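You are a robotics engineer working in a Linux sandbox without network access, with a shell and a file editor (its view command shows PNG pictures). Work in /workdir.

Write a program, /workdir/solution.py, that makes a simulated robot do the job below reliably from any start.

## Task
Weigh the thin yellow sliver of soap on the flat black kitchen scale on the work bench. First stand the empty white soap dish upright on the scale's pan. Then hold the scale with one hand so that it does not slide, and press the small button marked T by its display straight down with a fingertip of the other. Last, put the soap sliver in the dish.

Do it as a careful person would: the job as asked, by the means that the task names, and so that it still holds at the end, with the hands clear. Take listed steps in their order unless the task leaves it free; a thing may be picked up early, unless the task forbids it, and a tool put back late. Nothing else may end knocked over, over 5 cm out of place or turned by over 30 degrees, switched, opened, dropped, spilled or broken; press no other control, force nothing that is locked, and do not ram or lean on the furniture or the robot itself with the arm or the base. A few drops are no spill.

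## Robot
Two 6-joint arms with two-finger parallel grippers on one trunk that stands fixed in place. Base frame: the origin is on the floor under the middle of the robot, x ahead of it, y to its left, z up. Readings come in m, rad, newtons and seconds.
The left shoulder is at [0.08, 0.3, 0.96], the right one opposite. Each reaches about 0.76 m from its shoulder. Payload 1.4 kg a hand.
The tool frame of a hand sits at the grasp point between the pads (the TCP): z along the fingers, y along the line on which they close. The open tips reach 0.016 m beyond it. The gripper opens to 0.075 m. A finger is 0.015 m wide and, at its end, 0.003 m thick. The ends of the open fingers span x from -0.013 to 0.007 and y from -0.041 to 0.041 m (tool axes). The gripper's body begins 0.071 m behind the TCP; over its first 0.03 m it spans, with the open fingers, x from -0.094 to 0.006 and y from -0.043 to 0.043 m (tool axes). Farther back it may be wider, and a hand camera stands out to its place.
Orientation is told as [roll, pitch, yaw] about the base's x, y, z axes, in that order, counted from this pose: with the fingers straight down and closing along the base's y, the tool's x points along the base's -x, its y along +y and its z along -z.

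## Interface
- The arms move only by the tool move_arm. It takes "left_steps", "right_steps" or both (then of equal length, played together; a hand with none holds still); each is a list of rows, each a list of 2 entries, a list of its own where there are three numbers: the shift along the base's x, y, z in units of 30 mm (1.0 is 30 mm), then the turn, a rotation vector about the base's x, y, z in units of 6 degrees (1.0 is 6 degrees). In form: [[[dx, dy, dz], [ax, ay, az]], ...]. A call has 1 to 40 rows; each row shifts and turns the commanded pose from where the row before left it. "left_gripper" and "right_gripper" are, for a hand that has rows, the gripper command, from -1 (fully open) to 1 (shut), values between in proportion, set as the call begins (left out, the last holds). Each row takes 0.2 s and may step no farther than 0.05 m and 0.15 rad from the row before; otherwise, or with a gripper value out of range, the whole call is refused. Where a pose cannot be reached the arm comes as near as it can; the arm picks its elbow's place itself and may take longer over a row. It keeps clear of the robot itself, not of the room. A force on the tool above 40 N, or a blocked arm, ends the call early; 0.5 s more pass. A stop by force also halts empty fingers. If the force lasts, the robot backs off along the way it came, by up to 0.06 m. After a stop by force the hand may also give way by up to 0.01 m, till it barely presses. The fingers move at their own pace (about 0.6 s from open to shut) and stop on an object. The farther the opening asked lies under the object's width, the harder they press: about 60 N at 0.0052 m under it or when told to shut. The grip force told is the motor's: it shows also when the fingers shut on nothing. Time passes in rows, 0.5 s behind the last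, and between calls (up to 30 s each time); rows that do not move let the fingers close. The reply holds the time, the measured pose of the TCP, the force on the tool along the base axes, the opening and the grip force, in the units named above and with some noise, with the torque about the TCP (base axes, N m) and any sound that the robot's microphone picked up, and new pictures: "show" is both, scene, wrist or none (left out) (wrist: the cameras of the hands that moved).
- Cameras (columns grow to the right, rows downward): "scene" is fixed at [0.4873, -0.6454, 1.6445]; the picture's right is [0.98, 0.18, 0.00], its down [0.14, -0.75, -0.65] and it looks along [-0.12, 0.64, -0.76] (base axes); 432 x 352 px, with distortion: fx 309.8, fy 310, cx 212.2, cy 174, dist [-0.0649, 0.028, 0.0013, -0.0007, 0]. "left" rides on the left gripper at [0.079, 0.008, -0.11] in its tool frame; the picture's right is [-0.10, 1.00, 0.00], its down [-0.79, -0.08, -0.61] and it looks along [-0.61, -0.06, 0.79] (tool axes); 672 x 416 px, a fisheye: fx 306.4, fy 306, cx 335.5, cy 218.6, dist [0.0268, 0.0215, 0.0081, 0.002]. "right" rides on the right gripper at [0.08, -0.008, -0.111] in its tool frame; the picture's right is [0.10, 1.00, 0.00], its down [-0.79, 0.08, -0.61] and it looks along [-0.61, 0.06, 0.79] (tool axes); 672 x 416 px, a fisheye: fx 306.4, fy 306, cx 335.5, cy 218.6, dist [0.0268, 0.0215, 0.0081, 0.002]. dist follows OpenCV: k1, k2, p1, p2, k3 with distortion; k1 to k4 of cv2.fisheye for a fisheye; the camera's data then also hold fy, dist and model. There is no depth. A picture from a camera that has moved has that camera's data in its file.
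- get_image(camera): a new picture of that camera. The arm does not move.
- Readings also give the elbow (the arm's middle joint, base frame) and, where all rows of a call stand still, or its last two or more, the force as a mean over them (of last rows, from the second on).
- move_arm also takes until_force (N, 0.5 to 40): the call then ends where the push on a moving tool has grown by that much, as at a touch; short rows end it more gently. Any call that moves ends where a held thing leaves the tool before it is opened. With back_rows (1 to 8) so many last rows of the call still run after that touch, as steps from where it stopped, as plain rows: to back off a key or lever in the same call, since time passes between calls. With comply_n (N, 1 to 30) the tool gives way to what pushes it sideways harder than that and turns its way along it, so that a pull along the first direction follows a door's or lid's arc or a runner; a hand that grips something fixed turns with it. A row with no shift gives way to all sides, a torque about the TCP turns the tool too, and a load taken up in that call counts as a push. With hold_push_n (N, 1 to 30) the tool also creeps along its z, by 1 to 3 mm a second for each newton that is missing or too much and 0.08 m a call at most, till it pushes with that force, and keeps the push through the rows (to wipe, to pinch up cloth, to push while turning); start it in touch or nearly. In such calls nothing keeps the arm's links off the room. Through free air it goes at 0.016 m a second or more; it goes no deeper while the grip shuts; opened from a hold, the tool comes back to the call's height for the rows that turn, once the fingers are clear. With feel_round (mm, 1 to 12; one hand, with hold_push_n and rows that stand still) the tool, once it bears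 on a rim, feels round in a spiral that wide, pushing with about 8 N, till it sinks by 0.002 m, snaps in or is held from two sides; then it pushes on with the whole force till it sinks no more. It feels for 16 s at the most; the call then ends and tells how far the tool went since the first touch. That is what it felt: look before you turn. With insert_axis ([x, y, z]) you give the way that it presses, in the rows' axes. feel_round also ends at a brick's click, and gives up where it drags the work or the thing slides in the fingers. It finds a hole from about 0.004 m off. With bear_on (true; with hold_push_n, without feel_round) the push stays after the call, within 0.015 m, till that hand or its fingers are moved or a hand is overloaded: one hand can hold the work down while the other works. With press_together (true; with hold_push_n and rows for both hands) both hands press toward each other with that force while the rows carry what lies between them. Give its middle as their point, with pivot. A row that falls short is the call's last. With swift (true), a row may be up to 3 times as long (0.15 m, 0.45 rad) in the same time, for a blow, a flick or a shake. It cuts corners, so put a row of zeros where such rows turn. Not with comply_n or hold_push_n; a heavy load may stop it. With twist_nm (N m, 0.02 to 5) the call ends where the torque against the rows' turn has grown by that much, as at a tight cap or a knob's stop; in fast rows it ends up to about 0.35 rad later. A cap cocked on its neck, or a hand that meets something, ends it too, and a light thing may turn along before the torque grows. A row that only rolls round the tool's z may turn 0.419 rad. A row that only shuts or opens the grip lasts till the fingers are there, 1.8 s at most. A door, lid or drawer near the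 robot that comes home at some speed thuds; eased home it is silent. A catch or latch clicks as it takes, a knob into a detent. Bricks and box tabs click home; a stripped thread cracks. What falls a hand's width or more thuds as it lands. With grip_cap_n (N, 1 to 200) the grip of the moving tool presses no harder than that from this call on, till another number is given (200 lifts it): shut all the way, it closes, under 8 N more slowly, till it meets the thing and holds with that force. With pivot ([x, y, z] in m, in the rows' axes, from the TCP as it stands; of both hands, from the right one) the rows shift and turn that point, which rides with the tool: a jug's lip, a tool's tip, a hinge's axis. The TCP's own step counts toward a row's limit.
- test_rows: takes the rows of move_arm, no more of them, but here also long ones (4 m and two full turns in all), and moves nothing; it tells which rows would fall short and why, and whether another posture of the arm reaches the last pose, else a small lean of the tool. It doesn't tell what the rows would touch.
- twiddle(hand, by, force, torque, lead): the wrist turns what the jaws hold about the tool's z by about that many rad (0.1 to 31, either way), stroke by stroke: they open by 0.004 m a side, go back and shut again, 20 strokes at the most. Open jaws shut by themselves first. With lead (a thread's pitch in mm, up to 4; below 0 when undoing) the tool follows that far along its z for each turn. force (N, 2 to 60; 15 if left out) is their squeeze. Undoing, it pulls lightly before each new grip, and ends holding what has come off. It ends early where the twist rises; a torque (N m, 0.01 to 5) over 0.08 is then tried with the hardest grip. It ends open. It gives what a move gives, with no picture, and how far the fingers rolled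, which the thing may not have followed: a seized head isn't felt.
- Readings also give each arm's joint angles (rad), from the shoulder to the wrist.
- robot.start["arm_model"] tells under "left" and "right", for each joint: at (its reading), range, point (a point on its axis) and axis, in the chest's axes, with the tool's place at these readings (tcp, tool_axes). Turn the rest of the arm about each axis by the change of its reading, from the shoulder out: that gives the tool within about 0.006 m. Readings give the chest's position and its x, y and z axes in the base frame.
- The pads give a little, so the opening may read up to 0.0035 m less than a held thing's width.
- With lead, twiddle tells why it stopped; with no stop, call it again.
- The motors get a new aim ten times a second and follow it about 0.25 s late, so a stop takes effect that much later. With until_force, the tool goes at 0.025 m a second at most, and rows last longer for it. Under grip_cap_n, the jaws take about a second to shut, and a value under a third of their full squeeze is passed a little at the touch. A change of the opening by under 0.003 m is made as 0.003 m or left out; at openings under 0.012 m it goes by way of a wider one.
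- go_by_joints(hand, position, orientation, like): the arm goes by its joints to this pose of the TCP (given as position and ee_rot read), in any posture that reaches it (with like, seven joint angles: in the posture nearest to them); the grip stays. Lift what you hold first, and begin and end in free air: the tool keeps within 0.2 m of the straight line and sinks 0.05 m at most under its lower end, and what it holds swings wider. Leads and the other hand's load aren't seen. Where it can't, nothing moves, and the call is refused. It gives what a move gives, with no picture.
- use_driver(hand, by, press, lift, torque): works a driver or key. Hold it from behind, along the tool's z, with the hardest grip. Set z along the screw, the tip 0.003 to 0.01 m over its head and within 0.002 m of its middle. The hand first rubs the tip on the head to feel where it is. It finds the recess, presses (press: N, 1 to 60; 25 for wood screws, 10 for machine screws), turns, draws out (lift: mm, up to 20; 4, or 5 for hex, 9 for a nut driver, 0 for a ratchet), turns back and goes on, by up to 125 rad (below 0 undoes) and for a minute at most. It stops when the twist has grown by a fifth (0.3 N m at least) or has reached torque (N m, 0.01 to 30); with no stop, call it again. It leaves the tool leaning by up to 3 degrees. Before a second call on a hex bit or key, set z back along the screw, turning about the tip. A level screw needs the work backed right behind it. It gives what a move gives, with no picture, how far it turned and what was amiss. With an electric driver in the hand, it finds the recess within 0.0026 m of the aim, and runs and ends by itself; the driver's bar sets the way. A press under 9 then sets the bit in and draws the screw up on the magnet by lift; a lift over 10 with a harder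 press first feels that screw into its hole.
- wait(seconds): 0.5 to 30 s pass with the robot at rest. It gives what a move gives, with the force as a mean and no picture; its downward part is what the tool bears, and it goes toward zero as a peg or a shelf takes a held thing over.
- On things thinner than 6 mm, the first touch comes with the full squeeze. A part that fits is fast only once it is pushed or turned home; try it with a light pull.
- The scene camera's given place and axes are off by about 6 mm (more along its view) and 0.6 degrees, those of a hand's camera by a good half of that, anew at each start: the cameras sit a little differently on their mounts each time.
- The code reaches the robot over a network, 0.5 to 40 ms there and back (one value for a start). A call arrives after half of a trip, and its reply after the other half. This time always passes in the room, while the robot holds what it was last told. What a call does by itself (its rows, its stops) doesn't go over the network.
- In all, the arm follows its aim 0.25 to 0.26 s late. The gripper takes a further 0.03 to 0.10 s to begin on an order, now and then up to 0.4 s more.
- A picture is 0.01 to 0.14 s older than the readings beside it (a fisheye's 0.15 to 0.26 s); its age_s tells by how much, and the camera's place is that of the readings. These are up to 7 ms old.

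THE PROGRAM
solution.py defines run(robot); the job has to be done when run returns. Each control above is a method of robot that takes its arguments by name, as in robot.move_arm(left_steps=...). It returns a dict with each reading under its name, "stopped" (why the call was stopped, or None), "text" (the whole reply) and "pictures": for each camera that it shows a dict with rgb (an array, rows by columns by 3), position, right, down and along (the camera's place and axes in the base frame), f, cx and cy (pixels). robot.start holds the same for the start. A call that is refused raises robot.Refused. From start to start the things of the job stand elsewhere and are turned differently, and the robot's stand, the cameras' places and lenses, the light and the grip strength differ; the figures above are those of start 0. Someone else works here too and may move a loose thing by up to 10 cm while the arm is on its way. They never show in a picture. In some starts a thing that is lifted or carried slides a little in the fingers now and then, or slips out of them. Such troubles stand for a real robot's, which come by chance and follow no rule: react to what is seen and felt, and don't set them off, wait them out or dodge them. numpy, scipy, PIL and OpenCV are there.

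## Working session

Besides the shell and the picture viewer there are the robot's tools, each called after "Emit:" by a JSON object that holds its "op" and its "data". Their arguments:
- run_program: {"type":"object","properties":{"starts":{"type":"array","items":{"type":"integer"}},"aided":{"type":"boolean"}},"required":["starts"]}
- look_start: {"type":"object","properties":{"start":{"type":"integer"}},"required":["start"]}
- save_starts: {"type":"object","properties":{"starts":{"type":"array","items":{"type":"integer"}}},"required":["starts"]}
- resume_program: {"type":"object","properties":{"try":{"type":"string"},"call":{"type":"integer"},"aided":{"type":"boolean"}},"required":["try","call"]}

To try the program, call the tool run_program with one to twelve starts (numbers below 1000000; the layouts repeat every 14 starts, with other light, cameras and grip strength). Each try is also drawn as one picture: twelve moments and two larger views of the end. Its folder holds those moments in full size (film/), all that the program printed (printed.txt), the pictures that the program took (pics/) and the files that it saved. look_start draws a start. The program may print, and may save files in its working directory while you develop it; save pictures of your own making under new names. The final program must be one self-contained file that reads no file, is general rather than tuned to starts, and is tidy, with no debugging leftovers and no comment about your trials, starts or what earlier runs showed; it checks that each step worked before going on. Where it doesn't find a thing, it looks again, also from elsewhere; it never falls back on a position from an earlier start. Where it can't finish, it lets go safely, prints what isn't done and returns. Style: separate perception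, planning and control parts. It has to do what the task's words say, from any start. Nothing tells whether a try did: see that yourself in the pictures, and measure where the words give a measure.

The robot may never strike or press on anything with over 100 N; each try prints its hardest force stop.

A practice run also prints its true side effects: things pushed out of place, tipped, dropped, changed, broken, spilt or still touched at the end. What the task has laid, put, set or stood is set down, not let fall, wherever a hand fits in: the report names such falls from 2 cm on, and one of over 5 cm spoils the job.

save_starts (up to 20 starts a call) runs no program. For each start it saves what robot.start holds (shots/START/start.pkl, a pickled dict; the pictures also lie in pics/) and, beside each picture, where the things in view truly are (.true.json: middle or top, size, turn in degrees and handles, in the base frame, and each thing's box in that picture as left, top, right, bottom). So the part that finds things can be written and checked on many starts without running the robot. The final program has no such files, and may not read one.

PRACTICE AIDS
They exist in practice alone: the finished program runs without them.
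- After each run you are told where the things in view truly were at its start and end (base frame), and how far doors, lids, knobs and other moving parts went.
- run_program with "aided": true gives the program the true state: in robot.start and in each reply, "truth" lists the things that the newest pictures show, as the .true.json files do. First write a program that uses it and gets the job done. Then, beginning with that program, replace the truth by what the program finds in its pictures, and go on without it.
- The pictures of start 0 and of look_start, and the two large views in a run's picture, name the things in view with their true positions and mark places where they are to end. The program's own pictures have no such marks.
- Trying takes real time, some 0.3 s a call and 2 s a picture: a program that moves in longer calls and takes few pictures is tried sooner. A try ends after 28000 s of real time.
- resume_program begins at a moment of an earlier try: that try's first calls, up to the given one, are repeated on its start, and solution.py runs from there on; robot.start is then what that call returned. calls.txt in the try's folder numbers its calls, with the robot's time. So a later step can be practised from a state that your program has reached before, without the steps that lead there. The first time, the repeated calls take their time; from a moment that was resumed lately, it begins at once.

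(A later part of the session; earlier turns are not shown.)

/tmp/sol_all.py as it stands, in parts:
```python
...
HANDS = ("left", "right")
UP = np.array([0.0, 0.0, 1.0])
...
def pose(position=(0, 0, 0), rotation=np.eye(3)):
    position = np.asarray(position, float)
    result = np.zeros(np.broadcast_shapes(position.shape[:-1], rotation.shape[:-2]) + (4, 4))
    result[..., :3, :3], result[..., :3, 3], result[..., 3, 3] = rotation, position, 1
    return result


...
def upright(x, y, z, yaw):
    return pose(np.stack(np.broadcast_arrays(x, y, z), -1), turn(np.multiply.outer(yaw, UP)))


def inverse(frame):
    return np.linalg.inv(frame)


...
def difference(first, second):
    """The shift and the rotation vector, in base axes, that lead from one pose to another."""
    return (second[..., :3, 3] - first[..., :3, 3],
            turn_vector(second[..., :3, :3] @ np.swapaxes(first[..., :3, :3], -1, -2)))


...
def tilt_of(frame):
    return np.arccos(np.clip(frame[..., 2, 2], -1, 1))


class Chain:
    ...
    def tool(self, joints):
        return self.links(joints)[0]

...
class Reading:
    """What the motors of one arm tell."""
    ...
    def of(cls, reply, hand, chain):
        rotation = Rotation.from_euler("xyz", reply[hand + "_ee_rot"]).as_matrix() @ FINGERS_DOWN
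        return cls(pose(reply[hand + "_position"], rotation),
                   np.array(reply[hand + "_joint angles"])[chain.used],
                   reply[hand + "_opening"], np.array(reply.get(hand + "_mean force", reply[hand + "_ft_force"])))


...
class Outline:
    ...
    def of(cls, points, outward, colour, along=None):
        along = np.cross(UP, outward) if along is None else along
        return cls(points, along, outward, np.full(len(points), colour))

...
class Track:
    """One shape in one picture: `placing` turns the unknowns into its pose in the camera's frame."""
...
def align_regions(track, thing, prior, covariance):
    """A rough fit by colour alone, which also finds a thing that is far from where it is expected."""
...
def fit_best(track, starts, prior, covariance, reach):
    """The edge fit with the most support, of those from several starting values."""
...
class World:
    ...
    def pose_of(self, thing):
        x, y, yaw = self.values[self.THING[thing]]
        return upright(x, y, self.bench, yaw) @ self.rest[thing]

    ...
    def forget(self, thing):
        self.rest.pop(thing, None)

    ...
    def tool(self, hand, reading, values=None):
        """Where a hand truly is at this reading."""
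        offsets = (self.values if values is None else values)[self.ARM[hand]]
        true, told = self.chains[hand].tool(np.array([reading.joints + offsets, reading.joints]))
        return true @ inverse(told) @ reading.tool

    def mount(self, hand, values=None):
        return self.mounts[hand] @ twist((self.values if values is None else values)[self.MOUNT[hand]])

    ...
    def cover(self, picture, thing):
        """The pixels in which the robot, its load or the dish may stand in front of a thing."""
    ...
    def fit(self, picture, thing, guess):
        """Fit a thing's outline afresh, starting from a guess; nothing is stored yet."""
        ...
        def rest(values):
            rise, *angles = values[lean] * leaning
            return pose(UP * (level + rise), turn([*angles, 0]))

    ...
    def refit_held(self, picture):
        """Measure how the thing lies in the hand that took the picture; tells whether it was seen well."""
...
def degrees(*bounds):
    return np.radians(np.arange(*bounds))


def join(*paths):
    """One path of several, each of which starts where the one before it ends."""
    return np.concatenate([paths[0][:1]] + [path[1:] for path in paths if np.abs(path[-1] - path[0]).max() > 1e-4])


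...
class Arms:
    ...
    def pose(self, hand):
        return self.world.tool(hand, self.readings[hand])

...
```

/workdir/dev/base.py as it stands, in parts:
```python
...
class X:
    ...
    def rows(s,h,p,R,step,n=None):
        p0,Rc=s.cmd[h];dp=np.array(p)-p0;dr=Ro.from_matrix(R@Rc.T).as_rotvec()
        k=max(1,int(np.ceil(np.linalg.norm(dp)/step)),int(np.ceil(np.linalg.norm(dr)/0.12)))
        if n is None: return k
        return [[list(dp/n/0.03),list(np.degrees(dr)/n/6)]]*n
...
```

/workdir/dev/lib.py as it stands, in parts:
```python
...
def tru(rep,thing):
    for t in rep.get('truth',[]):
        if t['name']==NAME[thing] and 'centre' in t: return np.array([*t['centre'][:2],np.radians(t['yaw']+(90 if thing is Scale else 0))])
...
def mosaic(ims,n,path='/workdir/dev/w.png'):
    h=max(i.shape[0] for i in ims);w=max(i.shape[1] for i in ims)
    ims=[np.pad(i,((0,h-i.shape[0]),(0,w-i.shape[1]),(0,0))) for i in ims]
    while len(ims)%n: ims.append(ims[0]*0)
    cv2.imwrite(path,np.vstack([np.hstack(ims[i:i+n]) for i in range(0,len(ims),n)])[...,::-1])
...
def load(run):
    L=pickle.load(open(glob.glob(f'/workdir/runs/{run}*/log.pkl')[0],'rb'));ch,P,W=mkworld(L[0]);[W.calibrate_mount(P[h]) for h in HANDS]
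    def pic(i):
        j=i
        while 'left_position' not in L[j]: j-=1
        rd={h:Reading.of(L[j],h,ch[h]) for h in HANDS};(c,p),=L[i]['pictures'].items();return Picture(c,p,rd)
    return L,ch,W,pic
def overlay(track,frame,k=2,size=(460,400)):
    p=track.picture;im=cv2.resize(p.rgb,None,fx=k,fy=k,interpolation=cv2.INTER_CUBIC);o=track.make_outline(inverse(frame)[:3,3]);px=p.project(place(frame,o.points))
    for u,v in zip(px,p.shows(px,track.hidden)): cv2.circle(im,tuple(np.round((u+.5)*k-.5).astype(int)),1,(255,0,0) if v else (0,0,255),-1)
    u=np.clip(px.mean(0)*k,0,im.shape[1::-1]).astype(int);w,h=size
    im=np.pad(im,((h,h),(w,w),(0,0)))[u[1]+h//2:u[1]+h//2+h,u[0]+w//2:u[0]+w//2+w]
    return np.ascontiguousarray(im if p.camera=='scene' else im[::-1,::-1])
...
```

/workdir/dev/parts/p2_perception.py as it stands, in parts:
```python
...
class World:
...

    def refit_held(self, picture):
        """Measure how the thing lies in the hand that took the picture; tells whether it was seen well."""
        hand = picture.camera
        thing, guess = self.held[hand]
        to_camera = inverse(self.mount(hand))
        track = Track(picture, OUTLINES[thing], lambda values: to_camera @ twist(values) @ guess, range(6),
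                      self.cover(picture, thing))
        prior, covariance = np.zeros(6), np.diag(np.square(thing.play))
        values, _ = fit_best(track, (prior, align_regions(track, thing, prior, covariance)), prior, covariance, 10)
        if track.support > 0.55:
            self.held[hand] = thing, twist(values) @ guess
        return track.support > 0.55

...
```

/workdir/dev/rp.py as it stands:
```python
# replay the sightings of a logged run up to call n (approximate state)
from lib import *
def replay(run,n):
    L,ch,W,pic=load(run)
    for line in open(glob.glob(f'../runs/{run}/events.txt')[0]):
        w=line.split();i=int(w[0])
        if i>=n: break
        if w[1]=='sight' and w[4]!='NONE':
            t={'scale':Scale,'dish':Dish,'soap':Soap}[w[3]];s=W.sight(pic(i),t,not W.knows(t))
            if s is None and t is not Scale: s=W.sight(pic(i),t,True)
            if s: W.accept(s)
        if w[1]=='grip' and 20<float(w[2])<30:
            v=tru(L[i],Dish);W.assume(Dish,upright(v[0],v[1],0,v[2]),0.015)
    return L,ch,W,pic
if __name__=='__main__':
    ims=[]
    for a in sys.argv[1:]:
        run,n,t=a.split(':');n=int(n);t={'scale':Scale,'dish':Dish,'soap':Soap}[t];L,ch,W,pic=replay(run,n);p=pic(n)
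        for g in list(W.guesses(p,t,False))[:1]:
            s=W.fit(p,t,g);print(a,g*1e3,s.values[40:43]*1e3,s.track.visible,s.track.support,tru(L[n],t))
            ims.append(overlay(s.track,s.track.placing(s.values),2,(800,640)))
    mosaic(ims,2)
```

View /workdir/dev/w.png

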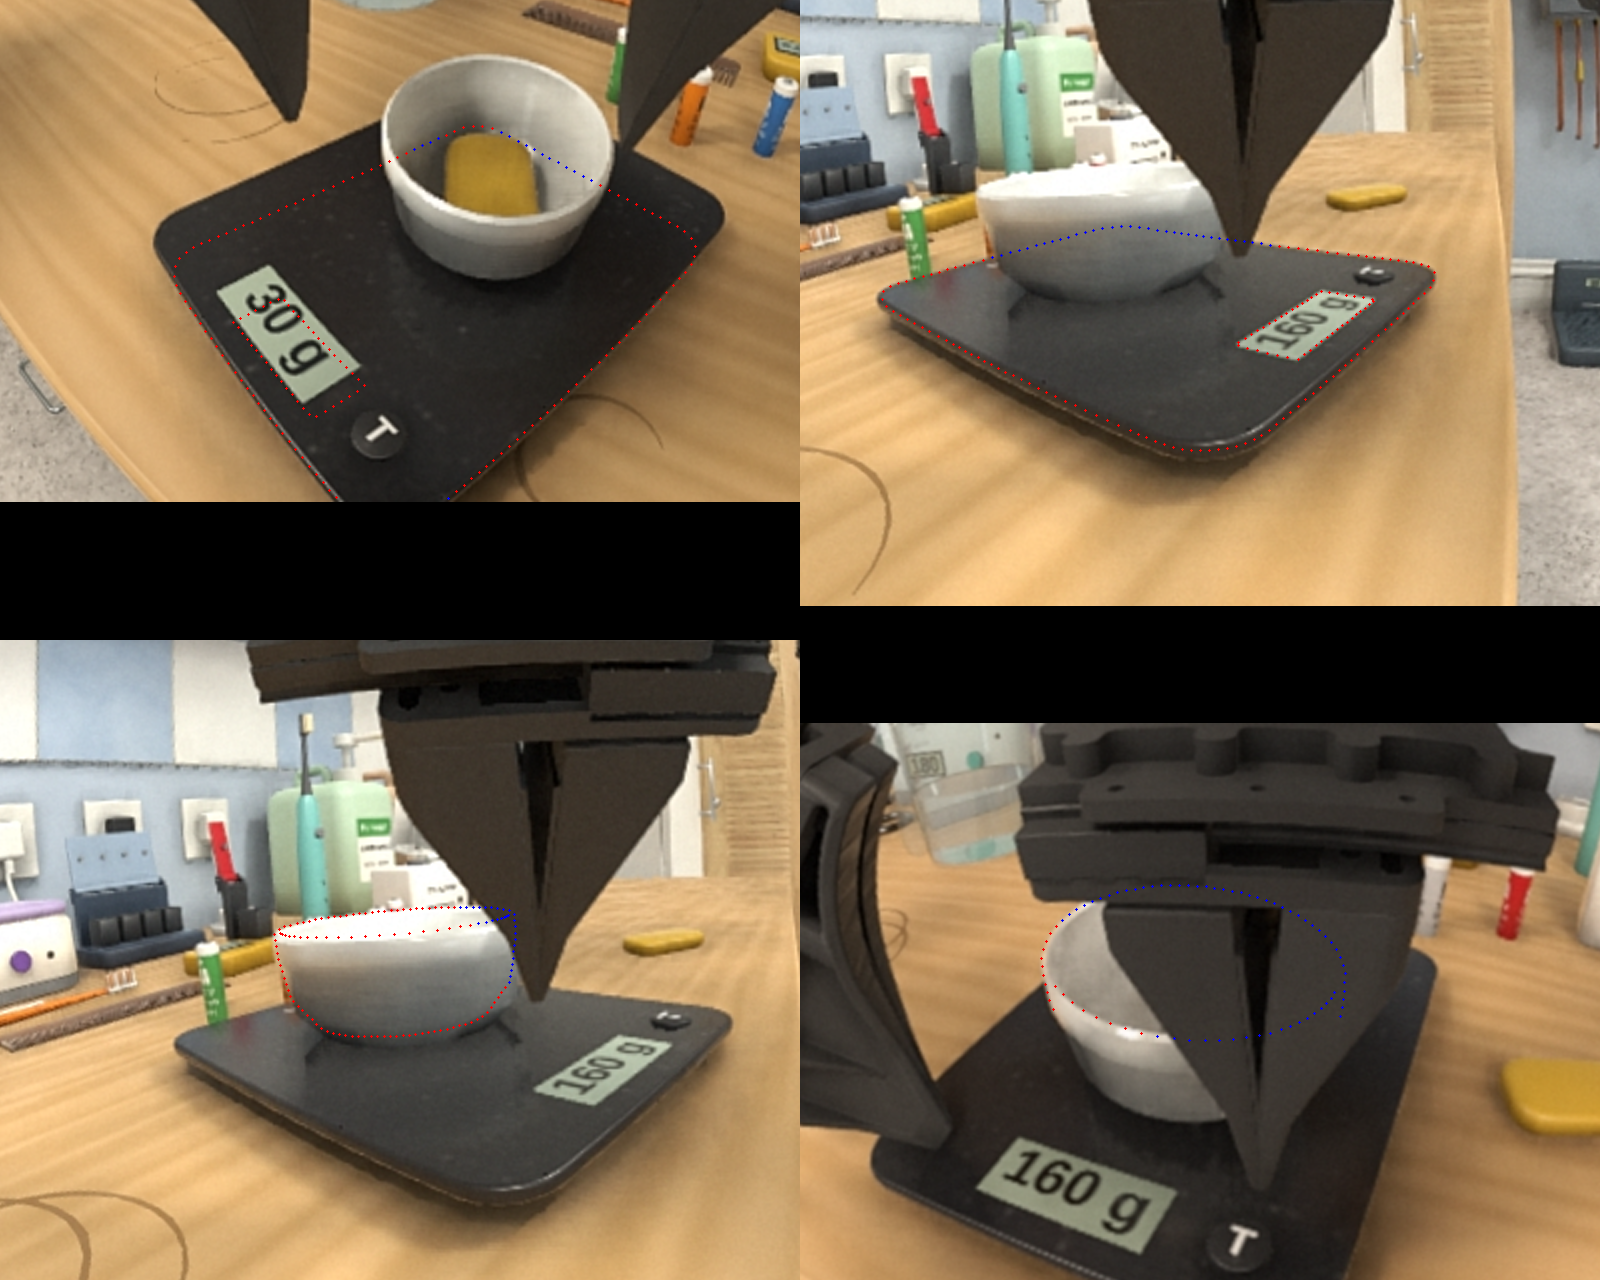

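```bash
cd /workdir/dev; cat > /tmp/a.py <<'E'
import sys;sys.path.insert(0,'/workdir/dev')
from lib import *
np.set_printoptions(precision=2)
L,ch,W,pic=load('009_start3')
for i in range(83,91):
    d=L[i]
    if 'left_position' in d: print(i,d['tag'][-28:],d['clock'],len(d['args'].get('right_steps',[])),np.array(d['right_position'])*1e3,np.degrees(d['right_ee_rot']),np.degrees(d['right_joint angles']))
    else: p=d['pictures']['right'];print(i,d['tag'][-28:],[k for k in d],p['age_s'],np.array(p['position'])*1e3,(Reading.of(L[i-1],'right',ch['right']).tool@W.mounts['right'])[:3,3]*1e3)
print(np.round(np.array(L[86]['args']['right_steps']).reshape(-1,6),2))
mosaic([np.ascontiguousarray(pic(i).rgb[::-1,::-1]) for i in (87,89)],2)
# all pictures: told camera place against the last readings
for run in glob.glob('/workdir/runs/009*'):
    L,ch,W,pic=load(run.split('/')[-1])
    print(run[-7:],[(i,round(float(np.linalg.norm(difference(p.told_pose,p.readings[p.camera].tool@W.mounts[p.camera])[0])*1e3),1)) for i in range(1,len(L)) if L[i].get('pictures') for p in [pic(i)] if p.camera!='scene'])
E
OMP_NUM_THREADS=1 python /tmp/a.py
```

```text
83 lay_soap.settle.straight 120.4 1 [520.3 -70.4 893.9] [  1.2  -20.91  30.19] [26.01 48.47  0.   55.41 55.29 87.32 -4.01]
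84 lay_soap.release.grip 121.7 3 [520.3 -70.4 893.8] [  1.43 -20.91  30.19] [25.9  48.47  0.   55.41 55.29 87.09 -4.01]
85 y_soap.release.lift.straight 123.7 7 [520.5 -70.4 948.9] [  1.43 -20.8   30.08] [25.9  51.68  0.   37.01 70.59 87.09 -3.9 ]
86 pect.find.look.visit.transit 125.4 6 [ 442.3  -97.3 1014.8] [  0.69 -20.97  26.3 ] [27.67 27.67  0.   62.11 69.21 89.78  1.32]
87 s_soap.inspect.find.look.see ['stopped', 'text', 'taken', 'truth', 'pictures', 'tag', 'call', 'args'] 0.168 [ 343.3 -156.4 1088.5] [ 343.84 -155.5  1088.78]
88 pect.find.look.visit.transit 127.0 2 [ 439.8  -98.9 1018.1] [  1.32 -19.42  25.38] [27.5  29.22  0.   58.79 72.71 89.38  1.89]
89 s_soap.inspect.find.look.see ['stopped', 'text', 'taken', 'truth', 'pictures', 'tag', 'call', 'args'] 0.185 [ 342.6 -156.2 1095.2] [ 342.81 -155.72 1095.04]
90  128.3 0 [ 439.6  -98.7 1018.2] [  1.2  -19.42  25.5 ] [27.5  29.22  0.   58.73 72.71 89.38  1.89]
[[ 0.    0.    0.39  0.   -0.    0.  ]
 [-0.58 -0.14  0.76 -0.03 -0.14 -0.17]
 [-0.64 -0.22  0.49 -0.03  0.03 -0.18]
 [-0.7  -0.26  0.4  -0.03  0.02 -0.18]
 [-0.76 -0.3   0.31 -0.03  0.02 -0.18]
 [ 0.    0.    0.    0.    0.    0.  ]]
_start3 [(4, 1.0), (6, 0.3), (8, 0.3), (14, 0.5), (17, 0.5), (28, 0.7), (31, 0.5), (33, 1.0), (42, 0.7), (58, 0.8), (60, 0.5), (62, 0.8), (64, 0.8), (73, 0.5), (77, 0.5), (78, 0.6), (87, 1.1), (89, 0.6)]
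_start1 [(5, 0.3), (7, 0.9), (9, 0.6), (11, 0.6), (15, 0.9), (18, 1.4), (29, 0.6), (32, 1.1), (34, 1.1), (43, 0.4), (61, 0.5), (63, 0.7), (65, 0.4), (67, 0.9), (79, 0.5), (82, 0.7), (83, 1.1), (92, 0.6)]
_start0 [(4, 0.9), (6, 0.7), (8, 1.2), (13, 0.9), (16, 0.3), (27, 0.5), (30, 0.7), (32, 0.7), (41, 0.2), (59, 0.4), (61, 0.5), (63, 0.6), (65, 1.0), (77, 0.6), (80, 0.4), (81, 0.3), (91, 0.4)]
_start5 [(4, 1.2), (6, 0.6), (8, 0.9), (13, 0.9), (16, 1.2), (27, 0.2), (30, 0.9), (32, 0.6), (41, 0.1), (60, 0.3), (62, 0.3), (64, 0.2), (66, 0.5), (68, 0.3), (81, 0.4), (83, 0.5), (84, 0.5), (91, 0.5), (93, 0.4)]
_start2 [(4, 0.8), (6, 0.7), (8, 0.9), (13, 0.6), (15, 1.4), (27, 0.4), (30, 0.9), (32, 1.2), (43, 0.3), (63, 0.1), (65, 0.4), (67, 0.4), (69, 0.4), (80, 0.6), (82, 0.4), (83, 0.4), (91, 0.2)]
_start6 [(4, 0.8), (6, 0.6), (8, 0.6), (13, 0.8), (16, 1.6), (27, 0.6), (30, 1.1), (32, 1.4), (44, 0.3), (62, 0.4), (64, 0.9), (66, 0.4), (68, 0.9), (70, 0.9), (76, 1.1), (79, 0.8), (91, 0.8), (94, 0.4), (96, 0.6), (105, 0.9), (109, 0.9), (110, 0.9), (116, 0.2)]
```

View /workdir/dev/w.png

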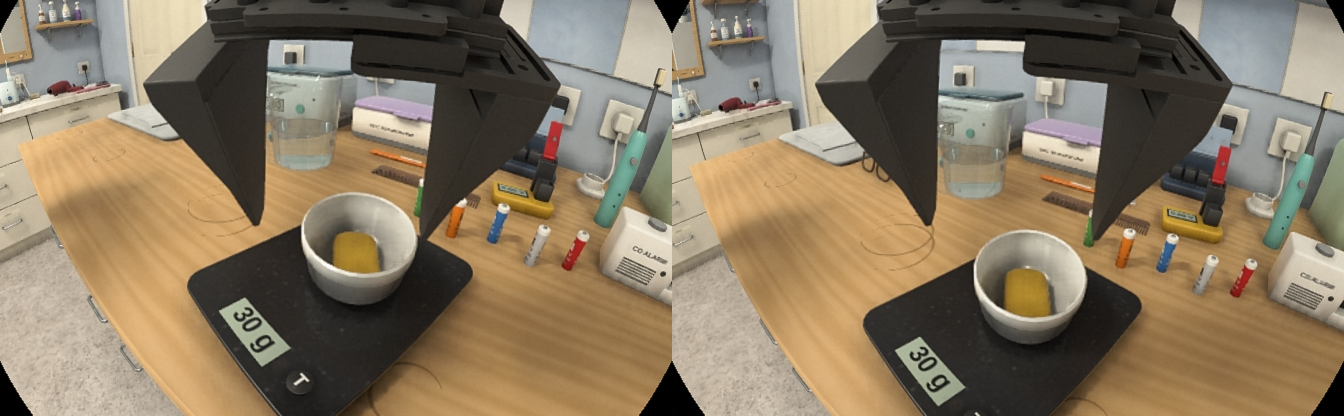

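```bash
cd /workdir/dev; cat > t14.py <<'E'
from lib import *
for run in sys.argv[1:]:
    L,ch,W,pic=load(run);print('==',run);rows={h:[] for h in HANDS};S=None
    for i,d in enumerate(L):
        v=tru(d,Scale)
        if v is not None: S=upright(v[0],v[1],.86,v[2])
        if not i or not d.get('pictures'): continue
        p=pic(i);h=p.camera
        if h=='scene' or 'load' in d['tag'] or 'take' in d['tag'] or d['tag'].endswith('lay_soap.see'): continue
        v=tru(d,Dish)
        if v is not None: W.values[W.THING[Dish]]=v;W.rest[Dish]=pose(UP*.018*(np.linalg.norm(v[:2]-S[:2,3])<.1))
        R=p.readings[h];M=W.mount(h)
        def placing(x): return inverse(ch[h].tool(R.joints+x)@inverse(ch[h].tool(R.joints))@R.tool@M)@S
        tr=Track(p,scale_outline,placing,range(6),W.cover(p,Scale));cov=np.diag([.05]*6)**2
        x,C=fit_best(tr,(align_regions(tr,Scale,np.zeros(6),cov),np.zeros(6)),np.zeros(6),cov,10)
        if tr.visible>.6 and tr.support>.7:
            j=i-1
            while 'left_position' not in L[j]: j-=1
            n=len(L[j]['args'].get(h+'_steps',[]))
            rows[h].append(f"{i:3d} {h[0]} s{tr.support:.2f} q{np.degrees(R.joints).round()} tilt{np.degrees(np.pi-tilt_of(R.tool)):3.0f} off{np.degrees(x)} pitch{np.degrees(x[1:4]@(ch[h].axes[1:4]@ch[h].axes[1])):5.1f} rows{n} age{d['pictures'][h]['age_s']}")
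    for h in HANDS: print('\n'.join(rows[h]))
E
OMP_NUM_THREADS=1 python t14.py 009_start3 009_start0 009_start5 009_start6
```

```text
== 009_start3
  4 l s1.00 q[40. 33. 55. 62. 90. -0.] tilt 30 off[-1.1  0.2 -0.1  1.9 -1.8 -4.5] pitch  2.0 rows20 age0.236
  6 l s0.89 q[24. 12. 79. 72. 91.  3.] tilt 16 off[-0.8  0.1 -0.2  1.7 -2.  -4.1] pitch  1.6 rows7 age0.247
 31 l s0.94 q[40. 32. 56. 60. 92.  5.] tilt 32 off[-1.1  0.1  0.1  1.5 -2.  -4.5] pitch  1.8 rows20 age0.221
 28 r s0.99 q[29. 26. 64. 71. 90. -1.] tilt 19 off[ 1.8 -3.1  2.1 -3.3  1.  -0.9] pitch -4.3 rows15 age0.199
 42 r s0.92 q[28. 38. 67. 74. 91. 19.] tilt  1 off[ 2.  -5.2  6.9 -6.9  0.9 -0.3] pitch -5.2 rows17 age0.196
 58 r s0.99 q[28. 29. 59. 72. 89.  1.] tilt 19 off[ 1.6 -3.   2.1 -3.3  0.8 -1.1] pitch -4.2 rows16 age0.186
 60 r s0.99 q[27. 29. 59. 72. 89.  1.] tilt 19 off[ 1.9 -2.8  1.8 -3.1  0.9 -1.1] pitch -4.2 rows2 age0.181
 87 r s0.82 q[28. 28. 62. 69. 90.  1.] tilt 21 off[ 1.7 -1.7  4.5 -2.1  1.1 -1. ] pitch  0.7 rows6 age0.168
 89 r s1.00 q[28. 29. 59. 73. 89.  2.] tilt 19 off[ 1.8 -2.8  1.7 -3.2  0.9 -1.2] pitch -4.3 rows2 age0.185
== 009_start0
  4 l s1.00 q[40. 30. 61. 54. 90.  0.] tilt 35 off[-0.8 -0.6  1.1  0.6 -0.8  2. ] pitch  1.2 rows21 age0.16
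  6 l s0.81 q[17. 22. 67. 70. 91. -2.] tilt 21 off[-1.1 -0.1  0.1  0.9 -1.3  1.9] pitch  0.9 rows8 age0.17
 30 l s1.00 q[40. 29. 65. 51. 90. -2.] tilt 36 off[-0.8 -0.6  1.1  0.7 -0.8  2.1] pitch  1.2 rows21 age0.171
 32 l s0.73 q[ 39.  17. 104.  13.  82. -11.] tilt 47 off[-1.3 -0.8  0.9  1.7 -1.5  1.5] pitch  1.8 rows6 age0.188
 27 r s0.95 q[26. 29. 59. 67. 90. -1.] tilt 25 off[-1.3  0.7 -1.   2.3 -1.3 -0.4] pitch  2.1 rows16 age0.218
 41 r s1.00 q[25. 37. 65. 69. 92. 10.] tilt  8 off[-0.9  0.9 -1.1  2.  -0.5 -0.1] pitch  1.7 rows17 age0.222
 59 r s0.98 q[27. 33. 53. 72. 91.  0.] tilt 23 off[-1.2  0.7 -0.8  2.1 -1.2 -0.4] pitch  2.0 rows16 age0.207
 61 r s0.98 q[27. 34. 52. 72. 91.  0.] tilt 22 off[-1.1  0.7 -0.8  2.1 -1.1 -0.4] pitch  1.9 rows2 age0.2
 63 r s0.75 q[-9. 11. 82. 70. 91.  1.] tilt 17 off[-1.1  1.1 -0.8  1.9 -1.6 -0.1] pitch  2.2 rows10 age0.212
 91 r s0.98 q[28. 28. 61. 65. 91.  1.] tilt 27 off[-1.1  0.8 -0.9  2.2 -1.  -0.2] pitch  2.1 rows5 age0.229
== 009_start5
  4 l s0.97 q[47. 33. 52. 64. 90.  0.] tilt 30 off[-0.2 -1.   1.9 -0.1  0.8  0.3] pitch  0.7 rows22 age0.164
  6 l s0.70 q[13. 17. 77. 66. 89. -1.] tilt 20 off[-0.2  0.1  0.2  0.2  0.4  0.5] pitch  0.5 rows10 age0.184
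 30 l s0.95 q[46. 34. 51. 63. 89.  0.] tilt 31 off[-0.4 -0.5  0.9  0.6  0.5  0.3] pitch  1.0 rows22 age0.167
 41 r s0.85 q[15. 33. 72. 72. 88. -8.] tilt  3 off[ 0.4 -1.2  1.3 -1.4  0.5 -1.6] pitch -1.3 rows14 age0.211
 62 r s0.98 q[23. 14. 79. 74. 89.  2.] tilt 13 off[ 1.2 -1.8  1.1 -1.2  1.3 -1. ] pitch -1.9 rows3 age0.202
 93 r s0.97 q[23. 13. 80. 74. 89.  3.] tilt 14 off[ 1.3 -1.5  0.8 -1.   1.5 -0.7] pitch -1.7 rows3 age0.217
== 009_start6
  4 l s0.99 q[36. 29. 63. 53. 90.  0.] tilt 35 off[ 0.  -1.1  1.4 -0.2  0.1  0.4] pitch  0.2 rows20 age0.223
 30 l s1.00 q[36. 27. 66. 52. 91.  0.] tilt 35 off[ 0.  -1.   1.4 -0.2  0.1  0.4] pitch  0.2 rows19 age0.213
 32 l s0.75 q[ 31.  17. 103.  18.  73. -19.] tilt 45 off[-0.6 -1.3  1.5  0.2 -0.6 -0.2] pitch  0.4 rows7 age0.223
 91 l s1.00 q[36. 27. 66. 52. 90. -1.] tilt 35 off[ 0.  -1.2  1.6 -0.3  0.   0.3] pitch  0.1 rows19 age0.242
 27 r s0.99 q[28. 38. 46. 70. 90.  0.] tilt 25 off[-1.  -1.2  1.4 -0.2 -2.3  0.6] pitch  0.0 rows17 age0.165
 44 r s0.93 q[28. 44. 56. 72. 94. 14.] tilt  9 off[-1.  -1.7  2.9 -1.7 -2.3  0.9] pitch -0.5 rows18 age0.157
 62 r s1.00 q[30. 40. 41. 74. 92. -0.] tilt 25 off[-1.  -0.8  0.7  0.1 -2.3  0.7] pitch -0.0 rows18 age0.175
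 64 r s0.99 q[30. 41. 40. 74. 92. -0.] tilt 25 off[-1.  -0.8  0.7  0.  -2.3  0.7] pitch -0.0 rows2 age0.182
 66 r s1.00 q[30. 41. 41. 74. 92. -1.] tilt 25 off[-1.  -0.8  0.9 -0.1 -2.3  0.7] pitch -0.0 rows2 age0.166
 68 r s1.00 q[30. 36. 51. 69. 93. -1.] tilt 24 off[-1.  -1.2  1.4 -0.3 -2.2  0.9] pitch -0.1 rows2 age0.163
 94 r s0.74 q[13. 31. 55. 69. 93.  0.] tilt 25 off[-1.7 -1.3  1.4 -0.2 -3.3  0.3] pitch -0.1 rows13 age0.177
116 r s1.00 q[30. 41. 41. 74. 92. -0.] tilt 24 off[-0.7 -0.9  1.  -0.2 -2.1  0.8] pitch -0.1 rows9 age0.16
```

```bash
cd /workdir/dev; cat > t15.py <<'E'
from rp import *
ims=[]
for run in ['009_start%d'%k for k in (0,1,2,3,5,6)]:
    ev=[l.split() for l in open(f'../runs/{run}/events.txt')];n=[int(w[0]) for w in ev if w[1]=='refit_held'][1]
    L,ch,W,pic=replay(run,n);p=pic(n);v=tru(L[n],Dish)
    w=[w for w in ev if w[1]=='refit_held'][1]
    T=W.tool('left',p.readings['left']);S=tru(L[n],Scale);Sw=W.pose_of(Scale)
    D=Sw@inverse(upright(S[0],S[1],.86,S[2]))@upright(v[0],v[1],.89,v[2])
    W.forget(Dish);W.held['left']=Dish,inverse(T)@D;W.refit_held(p)
    s=W.fit(p,Scale,W.values[W.THING[Scale]]);print(run,n,W.values[31:33]*1e3,s.values[40:42]*1e3,s.track.visible,s.track.support)
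    ims.append(overlay(s.track,s.track.placing(s.values),1,(560,416)))
mosaic(ims,3)
E
OMP_NUM_THREADS=1 python t15.py
```

```text
009_start0 16 [520.8 -73.8] [522.9 -75.8] 0.375 0.7971014492753623
009_start1 18 [550.9  -6.8] [551.7  -6.8] 0.5489130434782609 1.0
009_start2 15 [525.8 -69.3] [526.8 -73.4] 0.5706521739130435 0.8857142857142857
009_start3 17 [489.2 -64.6] [489.3 -64.2] 0.40217391304347827 1.0
009_start5 16 [ 459.1 -116.5] [ 458.3 -117.6] 0.5597826086956522 0.8737864077669902
009_start6 16 [538.8 -47.9] [539.4 -50.2] 0.46195652173913043 1.0
```

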